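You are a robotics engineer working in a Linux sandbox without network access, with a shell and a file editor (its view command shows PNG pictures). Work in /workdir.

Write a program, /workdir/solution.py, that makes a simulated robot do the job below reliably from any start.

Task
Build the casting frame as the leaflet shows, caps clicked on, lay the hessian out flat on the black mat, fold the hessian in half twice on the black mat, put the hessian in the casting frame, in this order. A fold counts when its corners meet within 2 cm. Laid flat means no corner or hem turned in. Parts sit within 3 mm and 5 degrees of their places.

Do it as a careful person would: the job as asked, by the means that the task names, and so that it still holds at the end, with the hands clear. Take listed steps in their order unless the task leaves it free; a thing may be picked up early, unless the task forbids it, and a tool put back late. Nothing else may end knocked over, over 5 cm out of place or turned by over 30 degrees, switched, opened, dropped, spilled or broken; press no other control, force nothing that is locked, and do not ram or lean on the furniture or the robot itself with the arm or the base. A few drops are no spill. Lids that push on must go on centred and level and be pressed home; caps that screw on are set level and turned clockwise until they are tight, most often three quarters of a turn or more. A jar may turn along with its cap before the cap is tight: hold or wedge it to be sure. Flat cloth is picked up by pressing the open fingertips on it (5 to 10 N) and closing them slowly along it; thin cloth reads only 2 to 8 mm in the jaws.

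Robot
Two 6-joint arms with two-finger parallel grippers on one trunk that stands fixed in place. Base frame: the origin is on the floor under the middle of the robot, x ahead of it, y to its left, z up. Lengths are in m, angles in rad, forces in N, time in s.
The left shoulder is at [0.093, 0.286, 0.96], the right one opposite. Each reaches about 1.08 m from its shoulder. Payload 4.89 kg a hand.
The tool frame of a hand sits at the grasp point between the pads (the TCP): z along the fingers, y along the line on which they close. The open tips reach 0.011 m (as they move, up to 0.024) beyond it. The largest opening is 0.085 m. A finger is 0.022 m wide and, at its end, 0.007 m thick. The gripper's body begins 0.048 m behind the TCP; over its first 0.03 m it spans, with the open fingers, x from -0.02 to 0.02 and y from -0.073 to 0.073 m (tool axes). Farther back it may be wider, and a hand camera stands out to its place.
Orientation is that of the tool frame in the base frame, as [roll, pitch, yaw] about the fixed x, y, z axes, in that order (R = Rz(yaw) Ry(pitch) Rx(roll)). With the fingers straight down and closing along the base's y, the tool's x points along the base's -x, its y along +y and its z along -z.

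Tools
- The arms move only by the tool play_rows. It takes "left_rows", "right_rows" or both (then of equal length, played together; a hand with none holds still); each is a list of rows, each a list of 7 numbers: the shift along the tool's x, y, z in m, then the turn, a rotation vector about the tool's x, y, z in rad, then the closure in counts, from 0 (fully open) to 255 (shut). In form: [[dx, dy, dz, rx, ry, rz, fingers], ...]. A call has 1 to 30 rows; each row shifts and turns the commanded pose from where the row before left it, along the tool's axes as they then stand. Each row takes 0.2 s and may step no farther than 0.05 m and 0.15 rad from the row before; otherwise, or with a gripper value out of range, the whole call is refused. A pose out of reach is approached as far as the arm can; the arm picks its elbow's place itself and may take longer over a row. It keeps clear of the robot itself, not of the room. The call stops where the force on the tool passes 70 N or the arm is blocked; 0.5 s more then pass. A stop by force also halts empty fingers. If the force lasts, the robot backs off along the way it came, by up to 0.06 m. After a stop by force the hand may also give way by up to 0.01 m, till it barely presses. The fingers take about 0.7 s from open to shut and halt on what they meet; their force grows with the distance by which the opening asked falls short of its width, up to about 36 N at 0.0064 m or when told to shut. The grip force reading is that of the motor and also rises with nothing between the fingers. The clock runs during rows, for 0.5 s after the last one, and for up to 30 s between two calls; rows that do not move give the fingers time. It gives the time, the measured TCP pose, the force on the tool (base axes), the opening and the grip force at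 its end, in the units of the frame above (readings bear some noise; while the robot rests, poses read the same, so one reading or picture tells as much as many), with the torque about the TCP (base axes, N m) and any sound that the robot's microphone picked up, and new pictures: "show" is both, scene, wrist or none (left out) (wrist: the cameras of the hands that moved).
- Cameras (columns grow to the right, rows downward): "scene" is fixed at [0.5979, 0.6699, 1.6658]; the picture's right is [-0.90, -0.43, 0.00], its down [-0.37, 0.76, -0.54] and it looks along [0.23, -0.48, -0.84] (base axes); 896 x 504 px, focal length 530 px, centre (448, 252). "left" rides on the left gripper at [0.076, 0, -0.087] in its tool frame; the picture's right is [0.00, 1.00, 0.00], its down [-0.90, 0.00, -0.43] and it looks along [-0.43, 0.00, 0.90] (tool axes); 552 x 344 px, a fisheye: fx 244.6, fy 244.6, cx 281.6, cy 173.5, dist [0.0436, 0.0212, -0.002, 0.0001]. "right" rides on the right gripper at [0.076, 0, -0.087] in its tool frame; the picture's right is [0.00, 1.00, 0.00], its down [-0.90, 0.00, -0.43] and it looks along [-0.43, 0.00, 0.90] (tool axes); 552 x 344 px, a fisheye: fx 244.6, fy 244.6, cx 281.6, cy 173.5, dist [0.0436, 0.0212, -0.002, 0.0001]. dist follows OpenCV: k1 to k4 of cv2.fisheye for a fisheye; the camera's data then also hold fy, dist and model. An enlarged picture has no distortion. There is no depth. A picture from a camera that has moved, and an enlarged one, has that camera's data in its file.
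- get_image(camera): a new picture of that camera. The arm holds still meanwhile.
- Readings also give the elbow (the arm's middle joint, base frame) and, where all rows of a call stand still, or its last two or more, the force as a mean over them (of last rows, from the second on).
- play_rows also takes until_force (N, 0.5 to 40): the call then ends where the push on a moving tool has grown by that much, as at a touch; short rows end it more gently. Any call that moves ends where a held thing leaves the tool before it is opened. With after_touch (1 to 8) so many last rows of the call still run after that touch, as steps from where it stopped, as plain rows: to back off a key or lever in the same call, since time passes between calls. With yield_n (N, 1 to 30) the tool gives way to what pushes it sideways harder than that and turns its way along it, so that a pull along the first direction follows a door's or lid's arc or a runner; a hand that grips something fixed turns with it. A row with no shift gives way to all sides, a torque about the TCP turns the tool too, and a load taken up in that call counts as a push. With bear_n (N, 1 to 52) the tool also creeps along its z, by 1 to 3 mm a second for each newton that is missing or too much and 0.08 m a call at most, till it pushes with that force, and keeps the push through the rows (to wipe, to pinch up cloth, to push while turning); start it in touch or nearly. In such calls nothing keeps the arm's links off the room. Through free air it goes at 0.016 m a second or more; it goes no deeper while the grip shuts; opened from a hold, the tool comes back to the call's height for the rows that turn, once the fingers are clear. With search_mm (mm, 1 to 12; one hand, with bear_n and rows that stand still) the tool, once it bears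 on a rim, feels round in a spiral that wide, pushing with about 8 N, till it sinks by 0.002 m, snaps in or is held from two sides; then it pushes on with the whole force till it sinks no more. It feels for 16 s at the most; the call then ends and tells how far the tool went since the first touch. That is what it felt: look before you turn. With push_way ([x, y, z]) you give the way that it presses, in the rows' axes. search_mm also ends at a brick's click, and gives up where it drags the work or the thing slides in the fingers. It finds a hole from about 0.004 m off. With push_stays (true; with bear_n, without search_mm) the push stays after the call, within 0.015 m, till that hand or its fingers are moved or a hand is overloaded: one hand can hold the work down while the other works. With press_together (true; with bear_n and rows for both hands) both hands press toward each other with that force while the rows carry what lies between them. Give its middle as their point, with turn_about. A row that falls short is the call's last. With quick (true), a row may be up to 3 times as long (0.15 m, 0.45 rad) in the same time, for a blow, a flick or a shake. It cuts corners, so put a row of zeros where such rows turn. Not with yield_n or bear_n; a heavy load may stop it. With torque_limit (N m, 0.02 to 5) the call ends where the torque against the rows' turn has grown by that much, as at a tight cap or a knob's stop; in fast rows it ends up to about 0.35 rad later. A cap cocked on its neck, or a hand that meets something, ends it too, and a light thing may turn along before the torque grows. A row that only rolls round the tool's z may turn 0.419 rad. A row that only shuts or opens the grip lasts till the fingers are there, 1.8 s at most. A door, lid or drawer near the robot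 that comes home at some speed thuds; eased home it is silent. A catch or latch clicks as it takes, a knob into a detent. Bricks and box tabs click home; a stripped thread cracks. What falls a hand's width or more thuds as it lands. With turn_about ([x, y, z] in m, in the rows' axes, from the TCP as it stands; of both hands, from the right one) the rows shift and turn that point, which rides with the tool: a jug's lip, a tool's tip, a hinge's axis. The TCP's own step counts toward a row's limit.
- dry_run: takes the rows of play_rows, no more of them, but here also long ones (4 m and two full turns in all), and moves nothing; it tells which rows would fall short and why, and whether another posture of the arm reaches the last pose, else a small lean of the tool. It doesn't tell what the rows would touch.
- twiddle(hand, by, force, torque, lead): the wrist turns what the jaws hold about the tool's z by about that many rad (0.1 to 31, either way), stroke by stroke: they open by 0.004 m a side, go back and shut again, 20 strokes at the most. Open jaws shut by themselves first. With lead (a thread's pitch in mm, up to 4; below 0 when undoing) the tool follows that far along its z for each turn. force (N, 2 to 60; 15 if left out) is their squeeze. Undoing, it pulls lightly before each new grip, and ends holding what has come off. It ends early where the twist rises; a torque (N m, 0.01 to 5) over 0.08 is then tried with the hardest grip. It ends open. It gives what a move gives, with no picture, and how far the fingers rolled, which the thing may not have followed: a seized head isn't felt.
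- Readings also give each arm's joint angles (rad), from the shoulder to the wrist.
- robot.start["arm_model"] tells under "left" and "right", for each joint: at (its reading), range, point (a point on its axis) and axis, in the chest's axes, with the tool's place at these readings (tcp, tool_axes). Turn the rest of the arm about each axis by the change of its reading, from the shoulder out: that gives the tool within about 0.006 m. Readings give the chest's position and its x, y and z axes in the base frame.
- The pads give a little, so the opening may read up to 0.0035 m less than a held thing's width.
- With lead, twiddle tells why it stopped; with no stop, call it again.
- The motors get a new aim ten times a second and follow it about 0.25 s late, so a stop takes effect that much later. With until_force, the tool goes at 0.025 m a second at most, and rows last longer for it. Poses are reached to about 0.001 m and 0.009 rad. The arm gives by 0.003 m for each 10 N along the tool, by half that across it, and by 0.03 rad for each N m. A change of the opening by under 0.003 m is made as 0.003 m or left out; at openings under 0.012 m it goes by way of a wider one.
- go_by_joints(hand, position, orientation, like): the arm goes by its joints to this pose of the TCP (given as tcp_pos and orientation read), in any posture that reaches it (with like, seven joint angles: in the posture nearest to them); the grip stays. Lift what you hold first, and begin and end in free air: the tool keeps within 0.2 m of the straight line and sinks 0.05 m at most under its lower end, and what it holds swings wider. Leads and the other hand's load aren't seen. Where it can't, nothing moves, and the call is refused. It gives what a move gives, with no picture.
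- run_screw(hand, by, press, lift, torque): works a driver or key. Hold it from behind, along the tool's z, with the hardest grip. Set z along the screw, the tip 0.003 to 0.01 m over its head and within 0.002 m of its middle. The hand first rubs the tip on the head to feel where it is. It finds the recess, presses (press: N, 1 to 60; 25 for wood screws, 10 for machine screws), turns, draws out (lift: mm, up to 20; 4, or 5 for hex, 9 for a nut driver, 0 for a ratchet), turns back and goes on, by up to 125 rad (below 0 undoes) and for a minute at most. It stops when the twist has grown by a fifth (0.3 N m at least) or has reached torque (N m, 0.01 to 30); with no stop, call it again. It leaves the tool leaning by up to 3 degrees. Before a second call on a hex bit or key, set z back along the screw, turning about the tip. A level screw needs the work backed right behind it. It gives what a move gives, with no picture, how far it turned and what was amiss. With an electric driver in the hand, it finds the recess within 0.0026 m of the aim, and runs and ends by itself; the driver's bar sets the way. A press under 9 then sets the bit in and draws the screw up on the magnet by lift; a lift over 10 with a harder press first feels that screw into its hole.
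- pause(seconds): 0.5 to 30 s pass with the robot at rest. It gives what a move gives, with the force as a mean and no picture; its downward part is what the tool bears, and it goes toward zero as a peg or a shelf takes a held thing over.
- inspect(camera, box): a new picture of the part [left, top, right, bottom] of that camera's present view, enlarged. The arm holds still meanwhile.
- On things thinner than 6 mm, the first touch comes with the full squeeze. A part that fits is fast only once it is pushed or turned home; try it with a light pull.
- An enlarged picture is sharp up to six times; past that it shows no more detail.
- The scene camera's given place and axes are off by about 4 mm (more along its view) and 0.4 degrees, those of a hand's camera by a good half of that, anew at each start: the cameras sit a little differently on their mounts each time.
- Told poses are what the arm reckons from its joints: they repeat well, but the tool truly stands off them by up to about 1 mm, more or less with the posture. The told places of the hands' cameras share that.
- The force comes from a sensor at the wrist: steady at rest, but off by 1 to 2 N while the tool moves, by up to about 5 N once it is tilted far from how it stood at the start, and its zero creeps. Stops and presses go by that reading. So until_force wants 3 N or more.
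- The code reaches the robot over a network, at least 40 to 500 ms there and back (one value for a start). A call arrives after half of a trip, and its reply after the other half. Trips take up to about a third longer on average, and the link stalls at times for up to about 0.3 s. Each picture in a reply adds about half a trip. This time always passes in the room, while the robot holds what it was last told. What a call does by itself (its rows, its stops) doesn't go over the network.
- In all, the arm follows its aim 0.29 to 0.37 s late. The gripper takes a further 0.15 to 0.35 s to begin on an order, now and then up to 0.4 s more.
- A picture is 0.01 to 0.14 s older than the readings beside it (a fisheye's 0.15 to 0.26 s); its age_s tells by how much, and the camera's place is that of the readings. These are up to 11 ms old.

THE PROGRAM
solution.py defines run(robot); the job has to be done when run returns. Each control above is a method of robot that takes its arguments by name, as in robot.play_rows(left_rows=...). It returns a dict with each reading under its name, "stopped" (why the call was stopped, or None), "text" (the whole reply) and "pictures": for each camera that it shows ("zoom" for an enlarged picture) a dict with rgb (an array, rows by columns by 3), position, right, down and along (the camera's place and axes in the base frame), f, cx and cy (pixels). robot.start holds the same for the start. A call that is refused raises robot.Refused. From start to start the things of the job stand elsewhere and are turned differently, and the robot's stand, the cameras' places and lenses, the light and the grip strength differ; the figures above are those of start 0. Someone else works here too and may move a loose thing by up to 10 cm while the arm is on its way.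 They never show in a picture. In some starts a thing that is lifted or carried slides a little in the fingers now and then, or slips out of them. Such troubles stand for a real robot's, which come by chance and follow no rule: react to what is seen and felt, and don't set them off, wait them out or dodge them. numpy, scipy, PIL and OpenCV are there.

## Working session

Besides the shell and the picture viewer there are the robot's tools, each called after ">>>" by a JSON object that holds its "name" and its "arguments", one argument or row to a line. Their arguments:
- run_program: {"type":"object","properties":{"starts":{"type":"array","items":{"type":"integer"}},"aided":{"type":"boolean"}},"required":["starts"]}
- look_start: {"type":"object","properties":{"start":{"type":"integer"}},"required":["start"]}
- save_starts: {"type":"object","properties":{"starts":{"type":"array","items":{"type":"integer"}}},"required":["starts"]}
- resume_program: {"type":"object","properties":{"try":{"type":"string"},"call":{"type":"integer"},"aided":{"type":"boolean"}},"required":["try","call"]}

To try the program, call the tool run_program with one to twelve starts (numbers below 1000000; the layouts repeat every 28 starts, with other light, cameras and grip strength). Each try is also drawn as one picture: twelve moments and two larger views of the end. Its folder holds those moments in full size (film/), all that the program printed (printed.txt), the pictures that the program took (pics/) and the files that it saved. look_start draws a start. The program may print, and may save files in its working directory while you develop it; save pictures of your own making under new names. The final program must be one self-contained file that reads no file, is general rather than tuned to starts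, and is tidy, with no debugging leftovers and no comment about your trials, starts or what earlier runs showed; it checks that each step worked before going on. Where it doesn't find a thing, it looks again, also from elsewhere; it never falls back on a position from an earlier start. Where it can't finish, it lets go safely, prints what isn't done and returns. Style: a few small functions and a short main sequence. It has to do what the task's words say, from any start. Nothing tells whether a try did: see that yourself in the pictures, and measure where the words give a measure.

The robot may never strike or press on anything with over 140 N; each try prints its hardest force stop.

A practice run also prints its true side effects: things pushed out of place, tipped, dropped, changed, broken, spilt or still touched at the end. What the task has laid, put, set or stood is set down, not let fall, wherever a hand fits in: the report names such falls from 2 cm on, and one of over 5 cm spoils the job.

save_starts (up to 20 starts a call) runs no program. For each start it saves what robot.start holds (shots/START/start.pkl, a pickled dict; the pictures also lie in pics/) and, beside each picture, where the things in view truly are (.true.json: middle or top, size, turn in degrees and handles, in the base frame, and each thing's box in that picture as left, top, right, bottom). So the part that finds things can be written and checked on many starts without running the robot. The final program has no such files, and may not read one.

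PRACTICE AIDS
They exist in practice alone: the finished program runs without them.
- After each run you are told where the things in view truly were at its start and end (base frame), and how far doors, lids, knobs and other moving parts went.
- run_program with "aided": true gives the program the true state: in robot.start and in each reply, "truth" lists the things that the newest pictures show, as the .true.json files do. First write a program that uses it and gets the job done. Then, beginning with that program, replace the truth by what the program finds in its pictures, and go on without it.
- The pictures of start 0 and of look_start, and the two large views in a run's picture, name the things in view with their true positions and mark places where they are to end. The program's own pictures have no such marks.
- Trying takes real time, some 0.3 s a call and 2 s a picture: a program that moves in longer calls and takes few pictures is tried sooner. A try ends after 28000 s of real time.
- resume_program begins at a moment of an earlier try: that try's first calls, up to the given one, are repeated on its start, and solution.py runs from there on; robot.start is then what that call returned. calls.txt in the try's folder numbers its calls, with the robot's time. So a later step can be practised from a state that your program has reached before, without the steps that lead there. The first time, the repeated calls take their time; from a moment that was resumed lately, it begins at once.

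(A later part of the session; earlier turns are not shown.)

View /workdir/v/a.jpg

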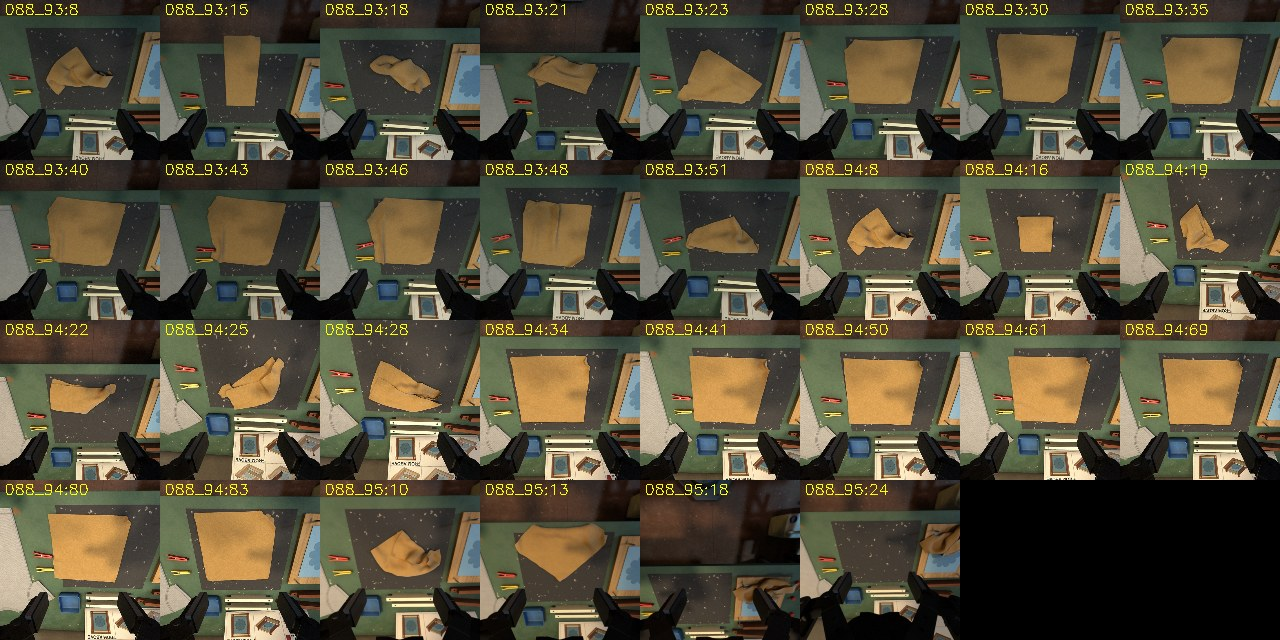

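```bash
cd /workdir; ls; wc -l src/*.py; cat mk.py; cat dev.py; cat x.py; cat drv_full.py
```

```text
__pycache__
core.py
dev.py
drv_cloth.py
drv_frame.py
drv_full.py
drv_mess.py
kin.py
lay.py
lf.sh
lg.sh
lib.py
log.txt
lq.sh
m.py
mk.py
ms.py
ortho.py
outl.py
pics
runs
sc.py
sh.py
shots
sm.py
solution.py
src
src_076
st.py
start0
sv.py
t_col.py
t_cor.py
t_ev.py
t_fallen.py
t_lay.py
t_len.py
t_moved.py
t_pinch.py
t_stray.py
t_stray2.py
t_stray3.py
tile.py
v
x.py
  249 src/a_base.py
  172 src/b_see.py
  404 src/c_frame.py
   85 src/d_see_cloth.py
  382 src/e_cloth.py
   39 src/f_main.py
 1331 total
import glob
open('/workdir/core.py','w').write(''.join(open(f).read() for f in sorted(glob.glob('/workdir/src/*.py'))))
"""development hooks: logging, saving of pictures, truth"""
import sys,pickle,time,os
sys.path.insert(0,'/workdir')
import numpy as np, core
from core import *
np.set_printoptions(precision=4,suppress=True,linewidth=200)
T0=time.time()
class D: n=0; calls=0; truth=None; rig=None; log=open('log.txt','w'); quiet=()
def fmt(a):
    if isinstance(a,Hand): return f"{a.name[0].upper()}{np.round(a.pose[:3],4)}{np.round(a.pose[3:],1)} F{a.read('force')} T{a.read('ft_torque')} w={a.width}"
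    if isinstance(a,(float,np.floating)): return '%.4f'%a
    return str(a).replace('\n','')
def note(*a):
    s=f'[{D.calls} p{D.n} {time.time()-T0:.0f}s] '+' '.join(map(fmt,a)); D.log.write(s+'\n'); D.log.flush()
core.note=note
class Spy:
    def __init__(s,r): s.r=r; s.start=r.start; s.Refused=r.Refused
    def __getattr__(s,k):
        f=getattr(s.r,k)
        def call(**kw):
            rep=f(**kw); D.calls+=1
            if rep.get('truth'): D.truth=rep['truth']
            if k in('inspect','get_image'):
                D.n+=1; p=dict(list(rep['pictures'].values())[0]); p['truth']=rep.get('truth'); p['cam']=kw['camera']
                if D.rig: p['read']={k:v for k,v in D.rig.state.items() if k not in('pictures','text','arm_model','truth')}; p['err']=getattr(D.rig,kw['camera']).mount_error.copy() if kw['camera']!='scene' else None
                pickle.dump(p,open('p%03d.pkl'%D.n,'wb'))
            else:
                ex={a:v for a,v in rep.items() if 'joints allow' not in a and not a.startswith(('stops so','stopped in','left_','right_','chest','time_s','text','pictures','truth')) and v is not None and 'as much as was asked' not in str(v)}
                if ex: note('   *',str(ex)[:300])
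            return rep
        return call
def rig_for(robot):
    D.rig=Rig(Spy(robot)); return D.rig
def truth(name): return [t for t in D.truth or [] if t['name']==name]
def scene(rig,P=(0.785,-0.015,0.78),r=100):
    if not hasattr(D,'sc'): D.sc=rig.robot.r.get_image(camera='scene')['pictures']['scene']; D.calls+=1
    u,v=project(D.sc,P); return rig.robot.inspect(camera='scene',box=[int(b) for b in (max(0,u-r),max(0,v-r),min(895,u+r),min(503,v+r))])
core.truth=truth
def diag_truth():
    t=truth('hessian')
    if not t: return None
    c=np.array(t[0]['own_corners']); return np.linalg.norm(c[0]-c[2])-np.linalg.norm(c[1]-c[3])
core.diag_truth=diag_truth
def gp(tag):
    t=truth('hessian')
    if t:
        c=np.array(t[0]['own_corners'])
        note('GAPS',tag,' '.join(f'{i}{j}:{int(1000*np.linalg.norm(c[i]-c[j]))}' for i,j in itertools.combinations(range(4),2) if np.linalg.norm(c[i]-c[j])<0.08),'c',np.round(c*1000).astype(int).tolist(),t[0]['lies_open'],t[0]['top_z'])
core.gp=gp
def G(g,t): g.robot.get_image(camera='scene'); gp(t)
core.G=G
core.rig_for=rig_for
def save_state(rig,F,mat): pickle.dump((tuple(F),tuple(mat),rig.left.mount_error),open('state.pk','wb'))
core.save_state=save_state
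from dev import *
TOUCH=0.7665
def hes(g=None):
    if g is not None: g.robot.get_image(camera='scene')
    return truth('hessian')[0]
def C(g=None): return np.array(hes(g)['own_corners'])
def rep(g,tag,fresh=False):
    h=hes(g if fresh else None); print(tag,h['own_corners'],h['lies_open'],h['top_z'])
def pinch(h,p,yaw,w,F=6,jaw=0.003):
    h.go((pose(p,0.82,yaw),w),pose(p,0.774,yaw)); h.feel(pose(p,0.75,yaw),4)
    z=h.pose[2]; h.grip(0,jaw=jaw,bear_n=F); print('pinch',h.name,'z %.4f %.4f'%(z,h.pose[2]),'w',h.width)
def near(h): return h.look(70,205)
def top(g):
    L,R=g.left,g.right
    g.move({L:shifted(L.pose,(0,0,0.06)),R:shifted(R.pose,(0,0,0.06))},{L:pose((0.62,0.3),0.95,L.pose[3]),R:(pose((0.75,-0.02),0.98,0),OPEN)},still=2)
    return R.look(135,150)
def arc(a,b,peak,n=10):
    legs=[]
    for s in np.linspace(0,1,n+1)[1:]:
        k=0.25*(1-np.cos(np.pi*s))+0.5*s
        legs.append({h:shifted(a[h]+(b[h]-a[h])*k,(0,0,peak*np.sin(np.pi*s))) for h in a})
    return legs
def pinch(h,p,yaw,w,F=6,jaw=0.003,lift=0.012):
    h.go((pose(p,0.80,yaw),w),pose(p,0.774,yaw),still=1); h.feel(pose(p,0.75,yaw),4)
    z=h.pose[2]; ok=h.go((None,0),still=2,jaw=jaw,bear_n=F); w0=h.width
    if not ok: h.go((None,0),still=2)
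    h.go(shifted(h.pose,(0,0,lift)),step=0.006,still=1)
    print('pinch',h.name,'z %.4f'%z,'w',w0,h.width,ok); return h.width>0.0008
def cpinch(h,tip,az,yaw,din=0.034,dout=0.002,F=8,anchor=1,lift=0.004,jaw=0.003):
    u=heading(az); w=din+dout; p=np.array(tip[:2])+u*(din-w/2)
    h.go((pose(p,0.80,yaw),w),pose(p,0.774,yaw),still=1); h.feel(pose(p,0.75,yaw),4)
    z=h.pose[2]; ok=h.go((shifted(h.pose,u*w/2*anchor),0),still=2,jaw=jaw,bear_n=F); w0=h.width
    if not ok: h.go((None,0),still=2)
    h.go(shifted(h.pose,(0,0,lift)),step=0.006,still=1)
    print('pinch',h.name,'z %.4f'%z,'w',w0,h.width,ok,h.pose[:3]); return h.width>0.0008
def cpinch(h,tip,az,yaw,din=0.034,dout=0.002,F=8,anchor=1,lift=0.004,jaw=0.003,tilt=0,z0=0.80):
    u=heading(az); w=din+dout; ln=tilt*u; p=np.array(tip[:2])+u*(din-w/2-TIP*np.radians(tilt))
    h.go((pose(p,z0,yaw,ln),w),pose(p,0.778,yaw,ln),still=1); h.feel(pose(p,0.75,yaw,ln),4)
    z=h.pose[2]; ok=h.go((shifted(h.pose,u*w/2*anchor),0),still=2,jaw=jaw,bear_n=F); w0=h.width
    if not ok: h.go((None,0),still=2)
    h.go(shifted(h.pose,(0,0,lift)),step=0.006,still=1)
    print('pinch',h.name,'z %.4f'%z,'w',w0,h.width,ok,h.pose[:3]); return h.width>0.0008
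def mpinch(g,spots,w=0.05,F=8,jaw=0.003):
    g.move({h:(pose(p,0.82,y),w) for h,(p,y) in spots.items()},{h:pose(p,0.774,y) for h,(p,y) in spots.items()},still=1)
    for h,(p,y) in spots.items(): h.feel(pose(p,0.75,y),4)
    ok=g.move({h:(None,0) for h in spots},jaw=jaw,still=2,bear_n=F)
    if not ok: g.move({h:(None,0) for h in spots},still=2)
    print('pinch',[(h.width,h.pose[:3]) for h in spots],ok)
def W(g,x,z,w,lean=0,yc=-0.015,yl=-135,yr=-45):
    return {g.left:pose((x,yc+w/2),z,yl,(lean,0)),g.right:pose((x,yc-w/2),z,yr,(lean,0))}
def sides(c): return np.round(np.linalg.norm(c-np.roll(c,-1,0),axis=1),3)
def rep(g,tag,fresh=False):
    h=hes(g if fresh else None); print(tag,h['own_corners'],h['lies_open'],h['top_z'],sides(np.array(h['own_corners'])))
def gaps(g):
    c=C(); print('  gaps',[(f'{i}{j}',int(1000*np.linalg.norm(c[i]-c[j]))) for i,j in itertools.combinations(range(4),2)])
def diag(c): return np.round([np.linalg.norm(c[0]-c[2]),np.linalg.norm(c[1]-c[3])],4)
def fold1(g,c,bias=0.0,w=0.05,F=8,inset=0.025,look=True):
    L,R=g.left,g.right
    a,b=(c[0]+c[3])[:2]/2,(c[1]+c[2])[:2]/2; u=unit(a-b); yaw=bearing(u); v=heading(yaw-90)
    mpinch(g,{L:(a-inset*u+bias*v,yaw-180),R:(b+inset*u+bias*v,yaw-180)},w=w,F=F); near(L); d=C()-c; print('moved',d[:,0])
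    s={L:L.pose,R:R.pose}
    at=lambda d,z,lean=0:{h:pose(s[h][:2]+d*v,z,s[h][3],-lean*v) for h in s}
    g.move(at(0,0.90),at(0.08,0.905),step=0.015,still=2)
    g.move(at(0.07,0.88),at(0.02,0.84,-10),at(-0.03,0.80,-25),at(-0.05,0.775,-35),at(-0.06,0.773,-35),step=0.015,still=1)
    g.move({h:(None,0.025) for h in s},still=2)
    g.move(at(-0.09,0.80,-35)); top(g); rep(g,'fold1'); c=C(); print('  e1',(c[0]-c[3])*1000,(c[1]-c[2])*1000)
def steps(g,h,tip,az,yaw,din,dout,tilt,F=8,n=4,d=0.009):
    u=heading(az); w=din+dout; ln=tilt*u; p=np.array(tip[:2])+u*(din-w/2-TIP*np.radians(tilt))
    h.go((pose(p,0.82,yaw,ln),w),pose(p,0.782,yaw,ln),still=1); h.feel(pose(p,0.75,yaw,ln),4); h.go(None,still=2,bear_n=F); near(h); print('touch',h.pose[2],h.read('ft_torque'))
    for k in range(n):
        dd=d if k<n-1 else h.opening
        h.go((shifted(h.pose,u*dd/2),h.opening-dd),jaw=0.003,bear_n=F); near(h); print(h.width,h.pose[2],h.read('force'),h.read('ft_torque'),C()[:,1:].ravel())
def foldx(g,c,w=0.05,F=8,inset=0.028,bias=0):
    L,R=g.left,g.right
    a,b=(c[2]+c[3])[:2]/2,(c[0]+c[1])[:2]/2; u=unit(b-a); yaw=bearing(u); v=heading(yaw+90)
    g.move({L:pose((0.62,0.05),0.86,0),R:pose((0.86,-0.1),0.86,0)})
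    mpinch(g,{L:(a+inset*u+bias*v,yaw),R:(b-inset*u+bias*v,yaw)},w=w,F=F); d=C(g)-c; print('moved',d[:,1])
    s={L:L.pose,R:R.pose}
    at=lambda d,z,lean=0:{h:pose(s[h][:2]+d*v,z,s[h][3],lean*v) for h in s}
    g.move(at(0,0.89),at(0.08,0.895),step=0.015,still=2); rep(g,'hang',True)
    g.move(at(0.07,0.875),at(0.02,0.835,10),at(-0.03,0.797,25),at(-0.05,0.775,35),at(-0.06,0.773,35),step=0.015,still=1); print('calls',D.calls)
    g.move({h:(None,0.025) for h in s},still=2)
    g.move(at(-0.09,0.80,35),at(-0.09,0.86,0)); over(g); rep(g,'fold1'); c=C(); print('  e1',(c[0]-c[1])*1000,(c[3]-c[2])*1000)
def over(g):
    L,R=g.left,g.right
    g.move({L:pose((0.60,0.3),0.95,0),R:(pose((0.73,-0.02),0.98,0),OPEN)},still=2); return R.look(135,150)
EDGE=0.59; Z=0.743
def tipat(x,y,z,lean,yaw=-90):
    return backed(pose((x,y),z,yaw,(lean,0)),TIP)
def facegrip(g,h,y,lean=72,z=Z,yaw=-90):
    at=tipat(EDGE-0.006,y,z,lean,yaw)
    h.go((pose((0.50,y),0.87,yaw,(40,0)),0.06),backed(at,0.06),still=1); h.look(110,170)
    h.go(at,step=0.015,still=1); h.look(110,170); h.grip(0,jaw=0.008); h.look(110,170); print('face',h.width,h.read('force'))
def pose_of(p,tool,yaw0):
    lean = heading(bearing(tool[:, 2])) * np.degrees(np.arccos(np.clip(-tool[2, 2], -1, 1)))
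    return np.array([*p,nearest(-bearing(axes([0,0,0,0,*lean]).T@tool[:,0]),yaw0,360),*lean])
def pair(g,mid,z,span,lean,turn=0,splay=12):
    out={}
    for h in (g.left,g.right):
        tool=spin(turn)@Rotation.from_euler('xy',(-h.side*splay,-lean),degrees=True).as_matrix()@axes(pose((0,0),0,-90*h.side))
        tip=np.r_[np.array(mid)+h.side*span/2*heading(turn+90),z]
        out[h]=pose_of(tip-TIP*tool[:,2],tool,turn-90*h.side)
    return out
def opened(P,w): return {h:(p,w) for h,p in P.items()}
def facegrip2(g,y,span,lean=68):
    L,R=g.left,g.right
    at=pair(g,(EDGE-0.007,y),Z,span,lean)
    g.move(opened(pair(g,(0.52,y),0.87,span+0.1,40),0.06),{h:backed(p,0.05) for h,p in at.items()},still=1)
    print(g.move(at,step=0.015,still=1)); L.look(110,170); g.move({h:(None,0) for h in at},jaw=0.008,still=2); L.look(110,170); print('face',L.width,R.width,L.read('force'),R.read('force'),L.pose,R.pose)
import glob
def resume(robot,run):
    g=rig_for(robot); st=os.path.basename(os.getcwd())
    f=[f for f in glob.glob(f'/workdir/runs/{run}_*/state.pk')]
    f=f[0] if len(f)==1 else [a for a in f if a.split('/')[-2].split('_')[1]==st.split('_')[-1]][0]
    F,mat,g.left.mount_error=pickle.load(open(f,'rb')); pickle.dump((F,mat,g.left.mount_error),open('state.pk','wb'))
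    if len(F)==3:
        P=[pickle.load(open(os.path.dirname(f)+'/p00%d.pkl'%i,'rb')) for i in range(2,7)]
        F=(*F,rim_shades(P,np.r_[F[0],F[2]+INLAY_TOP,F[1]]))
    return g,g.left,g.right,Frame(*F),Mat(*mat)
def gaps(g,tag=''):
    c=C(); print(tag,'gaps',' '.join(f'{i}{j}:{int(1000*np.linalg.norm(c[i]-c[j]))}' for i,j in itertools.combinations(range(4),2)),'rel',np.round((c-c[1])*1000).astype(int).tolist())
def side_view(R,x=0.735,y=-0.19):
    R.go((pose((0.70,-0.25),0.9,90,(0,40)),OPEN),pose((x,y),0.775,90,(0,50)),still=2)
def sv(R): return R.rig.robot.inspect(camera="right",box=[170,150,330,230])
def G(g,t): g.robot.get_image(camera='scene'); gp(t)
def flip(g,mat,corners,path,back,rel,span_cut=0.036,hands=None,length=0.276,dy=0.005,shift=0):
    rig=g; near, far = corners[:2].mean(0), corners[2:].mean(0); hands=hands or (rig.left, rig.right)
    span, start = (extent(corners)[1] - span_cut)*(len(hands)-1), np.array((mat.edge - 0.008, near[1]+shift))
    def S(*a):
        if len(hands)==2: return side_by_side(rig,*a)
        return {hands[0]:backed(pose(a[0],a[1],-90*hands[0].side,(a[3],0)),TIP)}
    around = S(start + (0.013, 0), mat.z - 0.003, span, 68)
    rig.move({hand: (at, 0.05) for hand, at in S(start - (0.06, 0), mat.z + 0.13, span + 0.1, 40).items()},
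             {hand: backed(at, 0.055) for hand, at in around.items()}, still=1)
    rig.move(around, step=0.015, still=1)
    rig.move({hand: (at, 0.002) for hand, at in S(start, mat.z + 0.001, span, 68).items()}, dict.fromkeys(hands, (None, 0)), jaw=0.006, still=2)
    note('faces', *hands); G(g,'gripped')
    end = far - (start[0] - far[0] + length + back, -dy-shift)
    carry(rig, *[S(start + part * (end - start), mat.z + z, span, lean) for part, z, lean in path], step=0.012); G(g,'over')
    rig.move({hand: (shifted(hand.pose, (0.008, 0)), 0.016) for hand in hands}, still=2)
    rig.move({hand: shifted(hand.pose, rel) for hand in hands}, step=0.006, still=1); G(g,'released')
    rig.move(S(far, mat.z + 0.1, span + 0.06, 0))
    o=survey(rig, mat, far - (0.065, 0), 0.19); gp('fold2'); return quadrangle(o)
def side_test(g,F,mat,grip,back=0.06,side='fold'):
    L=g.left
    c=quadrangle(survey(g,mat,np.array((0.78,-0.04)),0.19)); gp('start')
    a,b=(c[2],c[1]) if side=='fold' else (c[3],c[0])
    p=a+back*unit(b-a); inward=bearing(a-b)+(90 if side=='fold' else -90); yaw=nearest(inward-90,0)
    L.go(pose(p, mat.z + 0.14, yaw))
    pinch_edge(L,mat,p,inward,yaw,grip); G(g,'pinched'); L.look(80,190)
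    w=heading(inward); s=L.pose
    L.go(shifted(s,(*0.015*w,0.05)),shifted(s,(*0.05*w,0.11)),shifted(s,(*0.06*w,0.2)),step=0.015,still=2); G(g,'hang'); note('hang',L)
    y1=yaw-nearest(inward,0,360)
    def held(x,h): return {L: pose(on_frame(F, x, 0, 0), F.table + INLAY_TOP + TIP + h, F.yaw + y1)}
    carry(g, held(0.07, 0.17), step=0.02, still=3); G(g,'over')
    carry(g, *[held(x, h) for x, h in ((0.07, 0.09), (0.05, 0.078), (0.02, 0.064), (-0.005, 0.044),(-0.022, 0.024), (-0.03, 0.012))], step=0.012)
    L.feel(held(-0.03, -0.005)[L]); note('touch',L); G(g,'touch')
    L.go((shifted(L.pose, (-0.02, 0, 0.002)), 0.04), still=2,jaw=0.006); G(g,'open')
    L.go(shifted(L.pose, (0, 0, 0.1)), step=0.015)
    L.go((camera_over(np.r_[F.centre, mat.z], mat.z + 0.2, 0), OPEN), still=2); L.look(130,130); gp('end')
import sys; sys.path.insert(0,'/workdir')
import dev, core
def run(robot):
    core.run(robot)
```

```bash
cd /workdir; cat src/a_base.py src/f_main.py
```

```text
"""Builds the casting frame, lays the hessian out, folds it twice and puts it in the frame.

A hand's pose is [x, y, z, yaw, lean_x, lean_y]: the TCP in m, then in degrees the turn about the
vertical and how far the fingertips lean toward +x and +y. The jaws close across the yaw's heading.
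"""
import itertools
import re
from collections import namedtuple
from contextlib import suppress

import cv2
import numpy as np
from scipy.ndimage import gaussian_filter1d, minimum_filter1d
from scipy.optimize import least_squares
from scipy.spatial.transform import Rotation

OPEN = 0.085                    # widest opening of the jaws
TIP = 0.0235                    # how far the nearly shut fingertips reach beyond the TCP
CAMERA = np.array([0.076, 0, -0.087])
UP = np.array([0, 0, 1.0])


class Stuck(Exception):
    """A step of the job could not be done."""


class Unseen(Stuck):
    """A thing was not found from any side."""


class Slipped(Exception):
    """A move with the hessian went wrong; it has to be laid out anew."""


# ---------------------------------------------------------------- geometry

def unit(vector):
    return np.asarray(vector, float) / np.linalg.norm(vector)


def heading(degrees):
    return np.array([np.cos(np.radians(degrees)), np.sin(np.radians(degrees))])


def bearing(vector):
    return np.degrees(np.arctan2(vector[1], vector[0]))


def nearest(angle, to, period=180):
    """The angle, give or take whole periods, that lies nearest to another."""
    return to + (angle - to + period / 2) % period - period / 2


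def apart(a, b):
    """Level distance between points."""
    return np.linalg.norm(np.asarray(a)[..., :2] - np.asarray(b)[..., :2], axis=-1)


def spin(yaw):
    return Rotation.from_euler('z', yaw, degrees=True).as_matrix()


def pose(xy, z, yaw=0, lean=(0, 0)):
    return np.array([xy[0], xy[1], z, yaw, *lean], float)


def axes(at):
    """The tool's x, y and z at a pose, as columns."""
    lean = Rotation.from_rotvec([at[5], -at[4], 0], degrees=True).as_matrix()
    return lean @ spin(at[3]) @ np.diag([-1.0, 1, -1])


def pose_with(position, tool, yaw):
    """The pose that has these axes, its yaw nearest to the one given."""
    lean = heading(bearing(tool[:, 2])) * np.degrees(np.arccos(np.clip(-tool[2, 2], -1, 1)))
    return np.array([*position, nearest(-bearing(axes([0, 0, 0, 0, *lean]).T @ tool[:, 0]), yaw, 360), *lean])


def shifted(at, by):
    at = np.array(at, float)
    at[:len(by)] += by
    return at


def backed(at, distance):
    return shifted(at, -distance * axes(at)[:, 2])


# ---------------------------------------------------------------- arms

class Hand:
    def __init__(self, rig, name):
        self.rig, self.name = rig, name
        self.side = 1 if name == 'left' else -1
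        self.root = np.array([0.06, 0.42 * self.side, 0.96])
        self.opening = self.width if self.read('gripper_force') < 5 else 0.0
        self.mount_error = np.zeros(6)

    def read(self, name):
        return self.rig.state[f'{self.name}_{name}']

    @property
    def width(self):
        return self.read('grip_width')

    @property
    def load(self):
        return np.r_[self.read('force'), self.read('ft_torque')]

    @property
    def pose(self):
        tool = Rotation.from_euler('xyz', self.read('orientation')).as_matrix()
        joints = np.degrees(self.read('joint angles'))
        return pose_with(self.read('tcp_pos'), tool, (joints[6] - joints[0]) * self.side)

    def holds(self, width):
        return self.opening < 0.003 and abs(self.width - width) < 0.004

    def slack(self, at):
        """How much farther the arm could stretch at a pose."""
        fingers = axes(at)[:, 2]
        wrist = at[:3] - 0.242 * fingers - self.root
        swing = bearing(wrist) + self.side * np.degrees(np.arcsin(0.134 / np.hypot(*wrist[:2])))
        forearm = wrist - 0.1 * unit(np.cross(fingers, [*heading(swing + 90), 0]))
        return 0.817 - np.hypot(forearm[:2] @ heading(swing), forearm[2])

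    def reachable(self, at, margin=0.008):
        """The pose, leaning outward as far as the arm needs."""
        at = np.array(at, float)
        while self.slack(at) < margin and np.hypot(*at[4:]) < 65:
            at[4:] += 0.5 * unit((at[:3] - self.root)[:2])
        return at

    def go(self, *goals, **options):
        return self.rig.move(*[{self: goal} for goal in goals], **options)

    def shift(self, *by, **options):
        return self.go(shifted(self.pose, by), **options)

    def settle(self, at):
        """Goes to a pose and takes out what is left of the arm's error."""
        for _ in range(4):
            self.go(at, still=1)
            error = np.abs(self.pose - at)
            if error[:3].max() < 0.0003 and error[3:].max() < 0.12:
                break

    def feel(self, to, force=4):
        """Moves gently toward a pose; tells whether something was met on the way."""
        return not self.go(to, step=0.005, until_force=force)

    def grip(self, opening, **options):
        self.go((None, opening), still=2, **options)

    def look(self, half=160, row=160):
        """An undistorted picture from the hand's camera."""
        box = [281 - half, row - half, 281 + half, row + half]
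        return remounted(self.rig.robot.inspect(camera=self.name, box=box)['pictures']['zoom'], self.mount_error)


class Rig:
    def __init__(self, robot):
        self.robot, self.state, self.sounds = robot, robot.start, []
        self.left, self.right = Hand(self, 'left'), Hand(self, 'right')

    def move(self, *legs, step=0.04, turn=7.5, jaw=1.0, still=0, **options):
        """Plays legs, each {hand: pose or (pose, opening)}; tells whether they ran to their end."""
        ways = {hand: [np.r_[hand.pose, hand.opening]] for leg in legs for hand in leg}
        for leg in legs:
            changes = {}
            for hand, way in ways.items():
                at, opening = leg[hand] if isinstance(leg.get(hand), tuple) else (leg.get(hand), None)
                goal = np.r_[way[-1][:6] if at is None else hand.reachable(at),
                             way[-1][6] if opening is None else opening]
                changes[hand] = goal - way[-1]
            count = int(np.ceil(max(max(np.linalg.norm(d[:3]) / step, np.linalg.norm(d[3:6]) / turn,
                                        abs(d[6]) / jaw, 1e-3) for d in changes.values())))
            for hand, way in ways.items():
                between = [way[-1] + changes[hand] * (i + 1) / count for i in range(count)]
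                way += [np.r_[hand.reachable(at[:6], 0.004), at[6]] for at in between]
        for way in ways.values():
            way += [way[-1]] * still
        for first in range(0, len(way) - 1, 30):
            parts = {hand: way[first:first + 31] for hand, way in ways.items()}
            self.state = self.robot.play_rows(**{f'{h.name}_rows': rows(part) for h, part in parts.items()}, **options)
            self.sounds += re.findall(r'\w+', str(self.state.get('heard')))
            for hand, part in parts.items():
                hand.opening = part[-1][6]
            if self.state['stopped'] or any('out of reach' in key for key in self.state):
                return False
        return True


def rows(way):
    return [[*map(float, axes(a).T @ (b - a)[:3]),
             *map(float, Rotation.from_matrix(axes(a).T @ axes(b)).as_rotvec()),
             int(np.clip(round((0.0853 - b[6]) / 0.000334), 0, 255))] for a, b in zip(way, way[1:])]


# ---------------------------------------------------------------- pictures

def camera_axes(picture):
    return np.array([picture['right'], picture['down'], picture['along']]).T


def remounted(picture, error):
    """The picture with its camera shifted and turned by the error of its mount."""
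    frame = camera_axes(picture)
    right, down, along = (frame @ Rotation.from_rotvec(error[3:]).as_matrix()).T
    return {**picture, 'position': picture['position'] + frame @ error[:3], 'right': right, 'down': down, 'along': along}


def project(picture, points):
    local = (np.asarray(points, float) - picture['position']) @ camera_axes(picture)
    return local[..., :2] / np.maximum(local[..., 2:], 1e-3) * picture['f'] + (picture['cx'], picture['cy'])


def on_plane(picture, pixels, z):
    """Where the pixels' rays meet a level plane."""
    flat = (np.asarray(pixels, float) - (picture['cx'], picture['cy'])) / picture['f']
    rays = np.concatenate([flat, np.ones_like(flat[..., :1])], -1) @ camera_axes(picture).T
    return picture['position'] + rays * (z - picture['position'][2]) / rays[..., 2:]


def shades(picture):
    """Per pixel the logarithms of red over green, of blue over green, and of red."""
    red, green, blue = cv2.split(np.log(cv2.GaussianBlur(picture['rgb'].astype(np.float32), (0, 0), 0.9) + 2))
    return np.dstack([red - green, blue - green, red])


def sample(picture, image, points):
    """The image's values at a two-dimensional array of points; NaN outside the picture."""
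    pixels = project(picture, points).astype(np.float32)
    return cv2.remap(image, pixels, None, cv2.INTER_LINEAR, borderValue=(np.nan,) * 4)


def plane_grid(centre, half, z, cell):
    steps = np.arange(-half, half + cell / 2, cell)
    return np.dstack([*np.meshgrid(centre[0] + steps, centre[1] + steps, indexing='ij'), np.full((len(steps),) * 2, z)])


def disc(diameter):
    return cv2.getStructuringElement(cv2.MORPH_ELLIPSE, (diameter, diameter))


def blobs(mask, least=30):
    """The outlines of a mask's patches, largest first."""
    outlines = cv2.findContours(np.uint8(mask), cv2.RETR_EXTERNAL, cv2.CHAIN_APPROX_NONE)[0]
    return [o[:, 0] for o in sorted(outlines, key=cv2.contourArea, reverse=True) if cv2.contourArea(o) > least]


# ---------------------------------------------------------------- the job

def fold_into_frame(rig, mat, frame):
    """Lays the hessian out, folds it twice and puts it in the frame; starts over if it slips."""
    for _ in range(TRIES):
        try:
            flat = lay_out(rig, mat)
            gp('flat')
            strip = fold_lengthwise(rig, mat, flat)
            gp('fold1')
            packet = fold_across(rig, mat, strip, HESSIAN[np.abs(HESSIAN - extent(flat)[0]).argmin()])
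            press_fold(rig.left, mat, packet)
            gp('fold2')
            packet = slide_to_edge(rig, mat, see_packet(rig, mat, packet.mean(0), extent(packet)))
            return put_in_frame(rig, mat, packet, frame)
        except Slipped:
            import traceback; note('SLIPPED', traceback.format_exc()[-400:])
            let_go(rig, mat)
    raise Stuck('the hessian kept slipping')


def run(robot):
    rig = rig_for(robot)
    to_do = ['build the casting frame', 'lay out and fold the hessian and put it in the frame']
    try:
        park(rig.right)
        frame = find_frame(rig.left)
        mat = find_mat(rig, frame.table)
        note('state', save_state(rig, frame, mat))
        build_frame(rig, frame, mat.edge)
        to_do.pop(0)
        fold_into_frame(rig, mat, frame)
        gp('frame')
    except (Stuck, robot.Refused) as trouble:
        print(f'Not done: {"; ".join(to_do)} ({trouble}).')
    park(rig.left)
    park(rig.right)
```

```bash
cd /workdir; cat src/d_see_cloth.py
```

```text
# ---------------------------------------------------------------- finding the mat and the hessian

HESSIAN = np.array([0.276, 0.254])
MAT = np.array([0.32, 0.37, 0.002])
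Mat = namedtuple('Mat', 'near y z edge')            # x of its near side, y of its middle, its top, x of the table's edge


def runs_of(flags, along):
    """The stretches of a line over which flags hold, as (from, to)."""
    ends = np.flatnonzero(np.diff(np.r_[0, flags, 0])).reshape(-1, 2)
    return [(along[a], along[b - 1]) for a, b in ends if b - a > 8]


def see_mat(picture, z):
    """The black mat and the table's edge, told by the green of the table; or None."""
    grid = plane_grid(on_plane(picture, (276, 200), z), 0.26, z, 0.001)
    redness, blueness, _ = cv2.split(sample(picture, shades(picture), grid))
    green = (redness < 0.05) & (redness + blueness < -0.16) & (2 * redness - blueness < 0.2)
    strips = runs_of(green[:, 160:360].mean(1) > 0.5, grid[:, 0, 0])
    if not strips:
        return None
    edge, near = strips[0]
    beside = (grid[:, 0, 0] > near + 0.01) & (grid[:, 0, 0] < near + 0.15)
    for right, left in runs_of(green[beside].mean(0) < 0.5, grid[0, :, 1]):
        if abs(left - right - MAT[1]) < 0.02:
            return Mat(near, (left + right) / 2, z, edge)
    return None


def see_hessian(picture, low, high, z):
    """The hessian's outline within a box, anticlockwise with a point every mm; or None."""
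    grid = plane_grid(np.add(low, high) / 2, np.subtract(high, low).max() / 2, z, 0.0007)
    image = np.nan_to_num(sample(picture, shades(picture), grid))
    redness, blueness, light = cv2.split(image)
    inside = np.all((grid[..., :2] > low) & (grid[..., :2] < high), -1)
    cloth = blobs(cv2.erode(np.uint8(inside & (blueness < -0.33) & (redness > 0.05)), disc(9)), 5000)
    if not cloth:
        return None
    seeds = np.int32(cv2.erode(np.uint8((blueness > -0.2) | (redness < -0.05)), disc(5)) | ~inside)
    cv2.fillPoly(seeds, cloth[:1], 2)
    regions = cv2.watershed(np.uint8(np.clip(np.dstack([light * 45, 128 + 120 * image[..., :2]]), 0, 255)), seeds)
    pixels = blobs(cv2.morphologyEx(np.uint8(regions != 1), cv2.MORPH_OPEN, disc(3)))[0]
    outline = gaussian_filter1d(grid[pixels[:, 1], pixels[:, 0], :2], 1.5, axis=0, mode='wrap')
    way = np.r_[0, np.cumsum(apart(outline[1:], outline[:-1]))]
    return np.array([np.interp(np.arange(0, way[-1], 0.001), way, part) for part in outline.T]).T


def sharp_corners(outline):
    """The outline's corners, as (index, bearing into the cloth, angle)."""
    def arms(reach):
        ahead, behind = (np.roll(outline, k, 0) - outline for k in (-reach, reach))
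        return bearing(ahead.T), (bearing(behind.T) - bearing(ahead.T)) % 360
    (_, close), (ahead, wide) = arms(10), arms(25)
    tips = (close == minimum_filter1d(close, 41, mode='wrap')) & (wide < 150)
    return [(i, ahead[i] + wide[i] / 2, wide[i]) for i in np.flatnonzero(tips)]


def quadrangle(outline):
    """Where the four sides' lines meet: near left, near right, far right, far left."""
    centre, _, turn = cv2.minAreaRect(np.float32(outline))
    lines = []
    for facing in nearest(turn, 0, 90) + np.array([90, 180, 270, 0]):
        out, along = (outline - centre) @ heading(facing), (outline - centre) @ heading(facing + 90)
        side = outline[(out > 0) & (np.abs(along) < 0.75 * along.max())]
        dx, dy, x, y = cv2.fitLine(np.float32(side * 1000), cv2.DIST_L1, 0, 0.01, 0.01).ravel()
        lines.append(np.cross((x / 1000, y / 1000, 1), (dx, dy, 0)))
    meets = np.cross(lines, np.roll(lines, -1, 0))
    return meets[:, :2] / meets[:, 2:]


def extent(corners):
    """A quadrangle's length away from the robot and its width."""
    return apart(corners, np.roll(corners, 1, 0)).reshape(2, 2).mean(0)


def is_oblong(outline, size, slack, rounding):
    """Whether an outline fills an oblong of a size, right into its corners."""
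    corners = quadrangle(outline)
    filled = cv2.contourArea(np.float32(outline)) / cv2.contourArea(np.float32(corners))
    blunt = apart(outline[:, None], corners).min(0).max()
    misfit = np.abs(np.sort(extent(corners)) - np.sort(size)).max()
    note('oblong', corners, extent(corners), filled, blunt, misfit)
    return misfit < slack and blunt < rounding and abs(filled - 1) < 0.04
```

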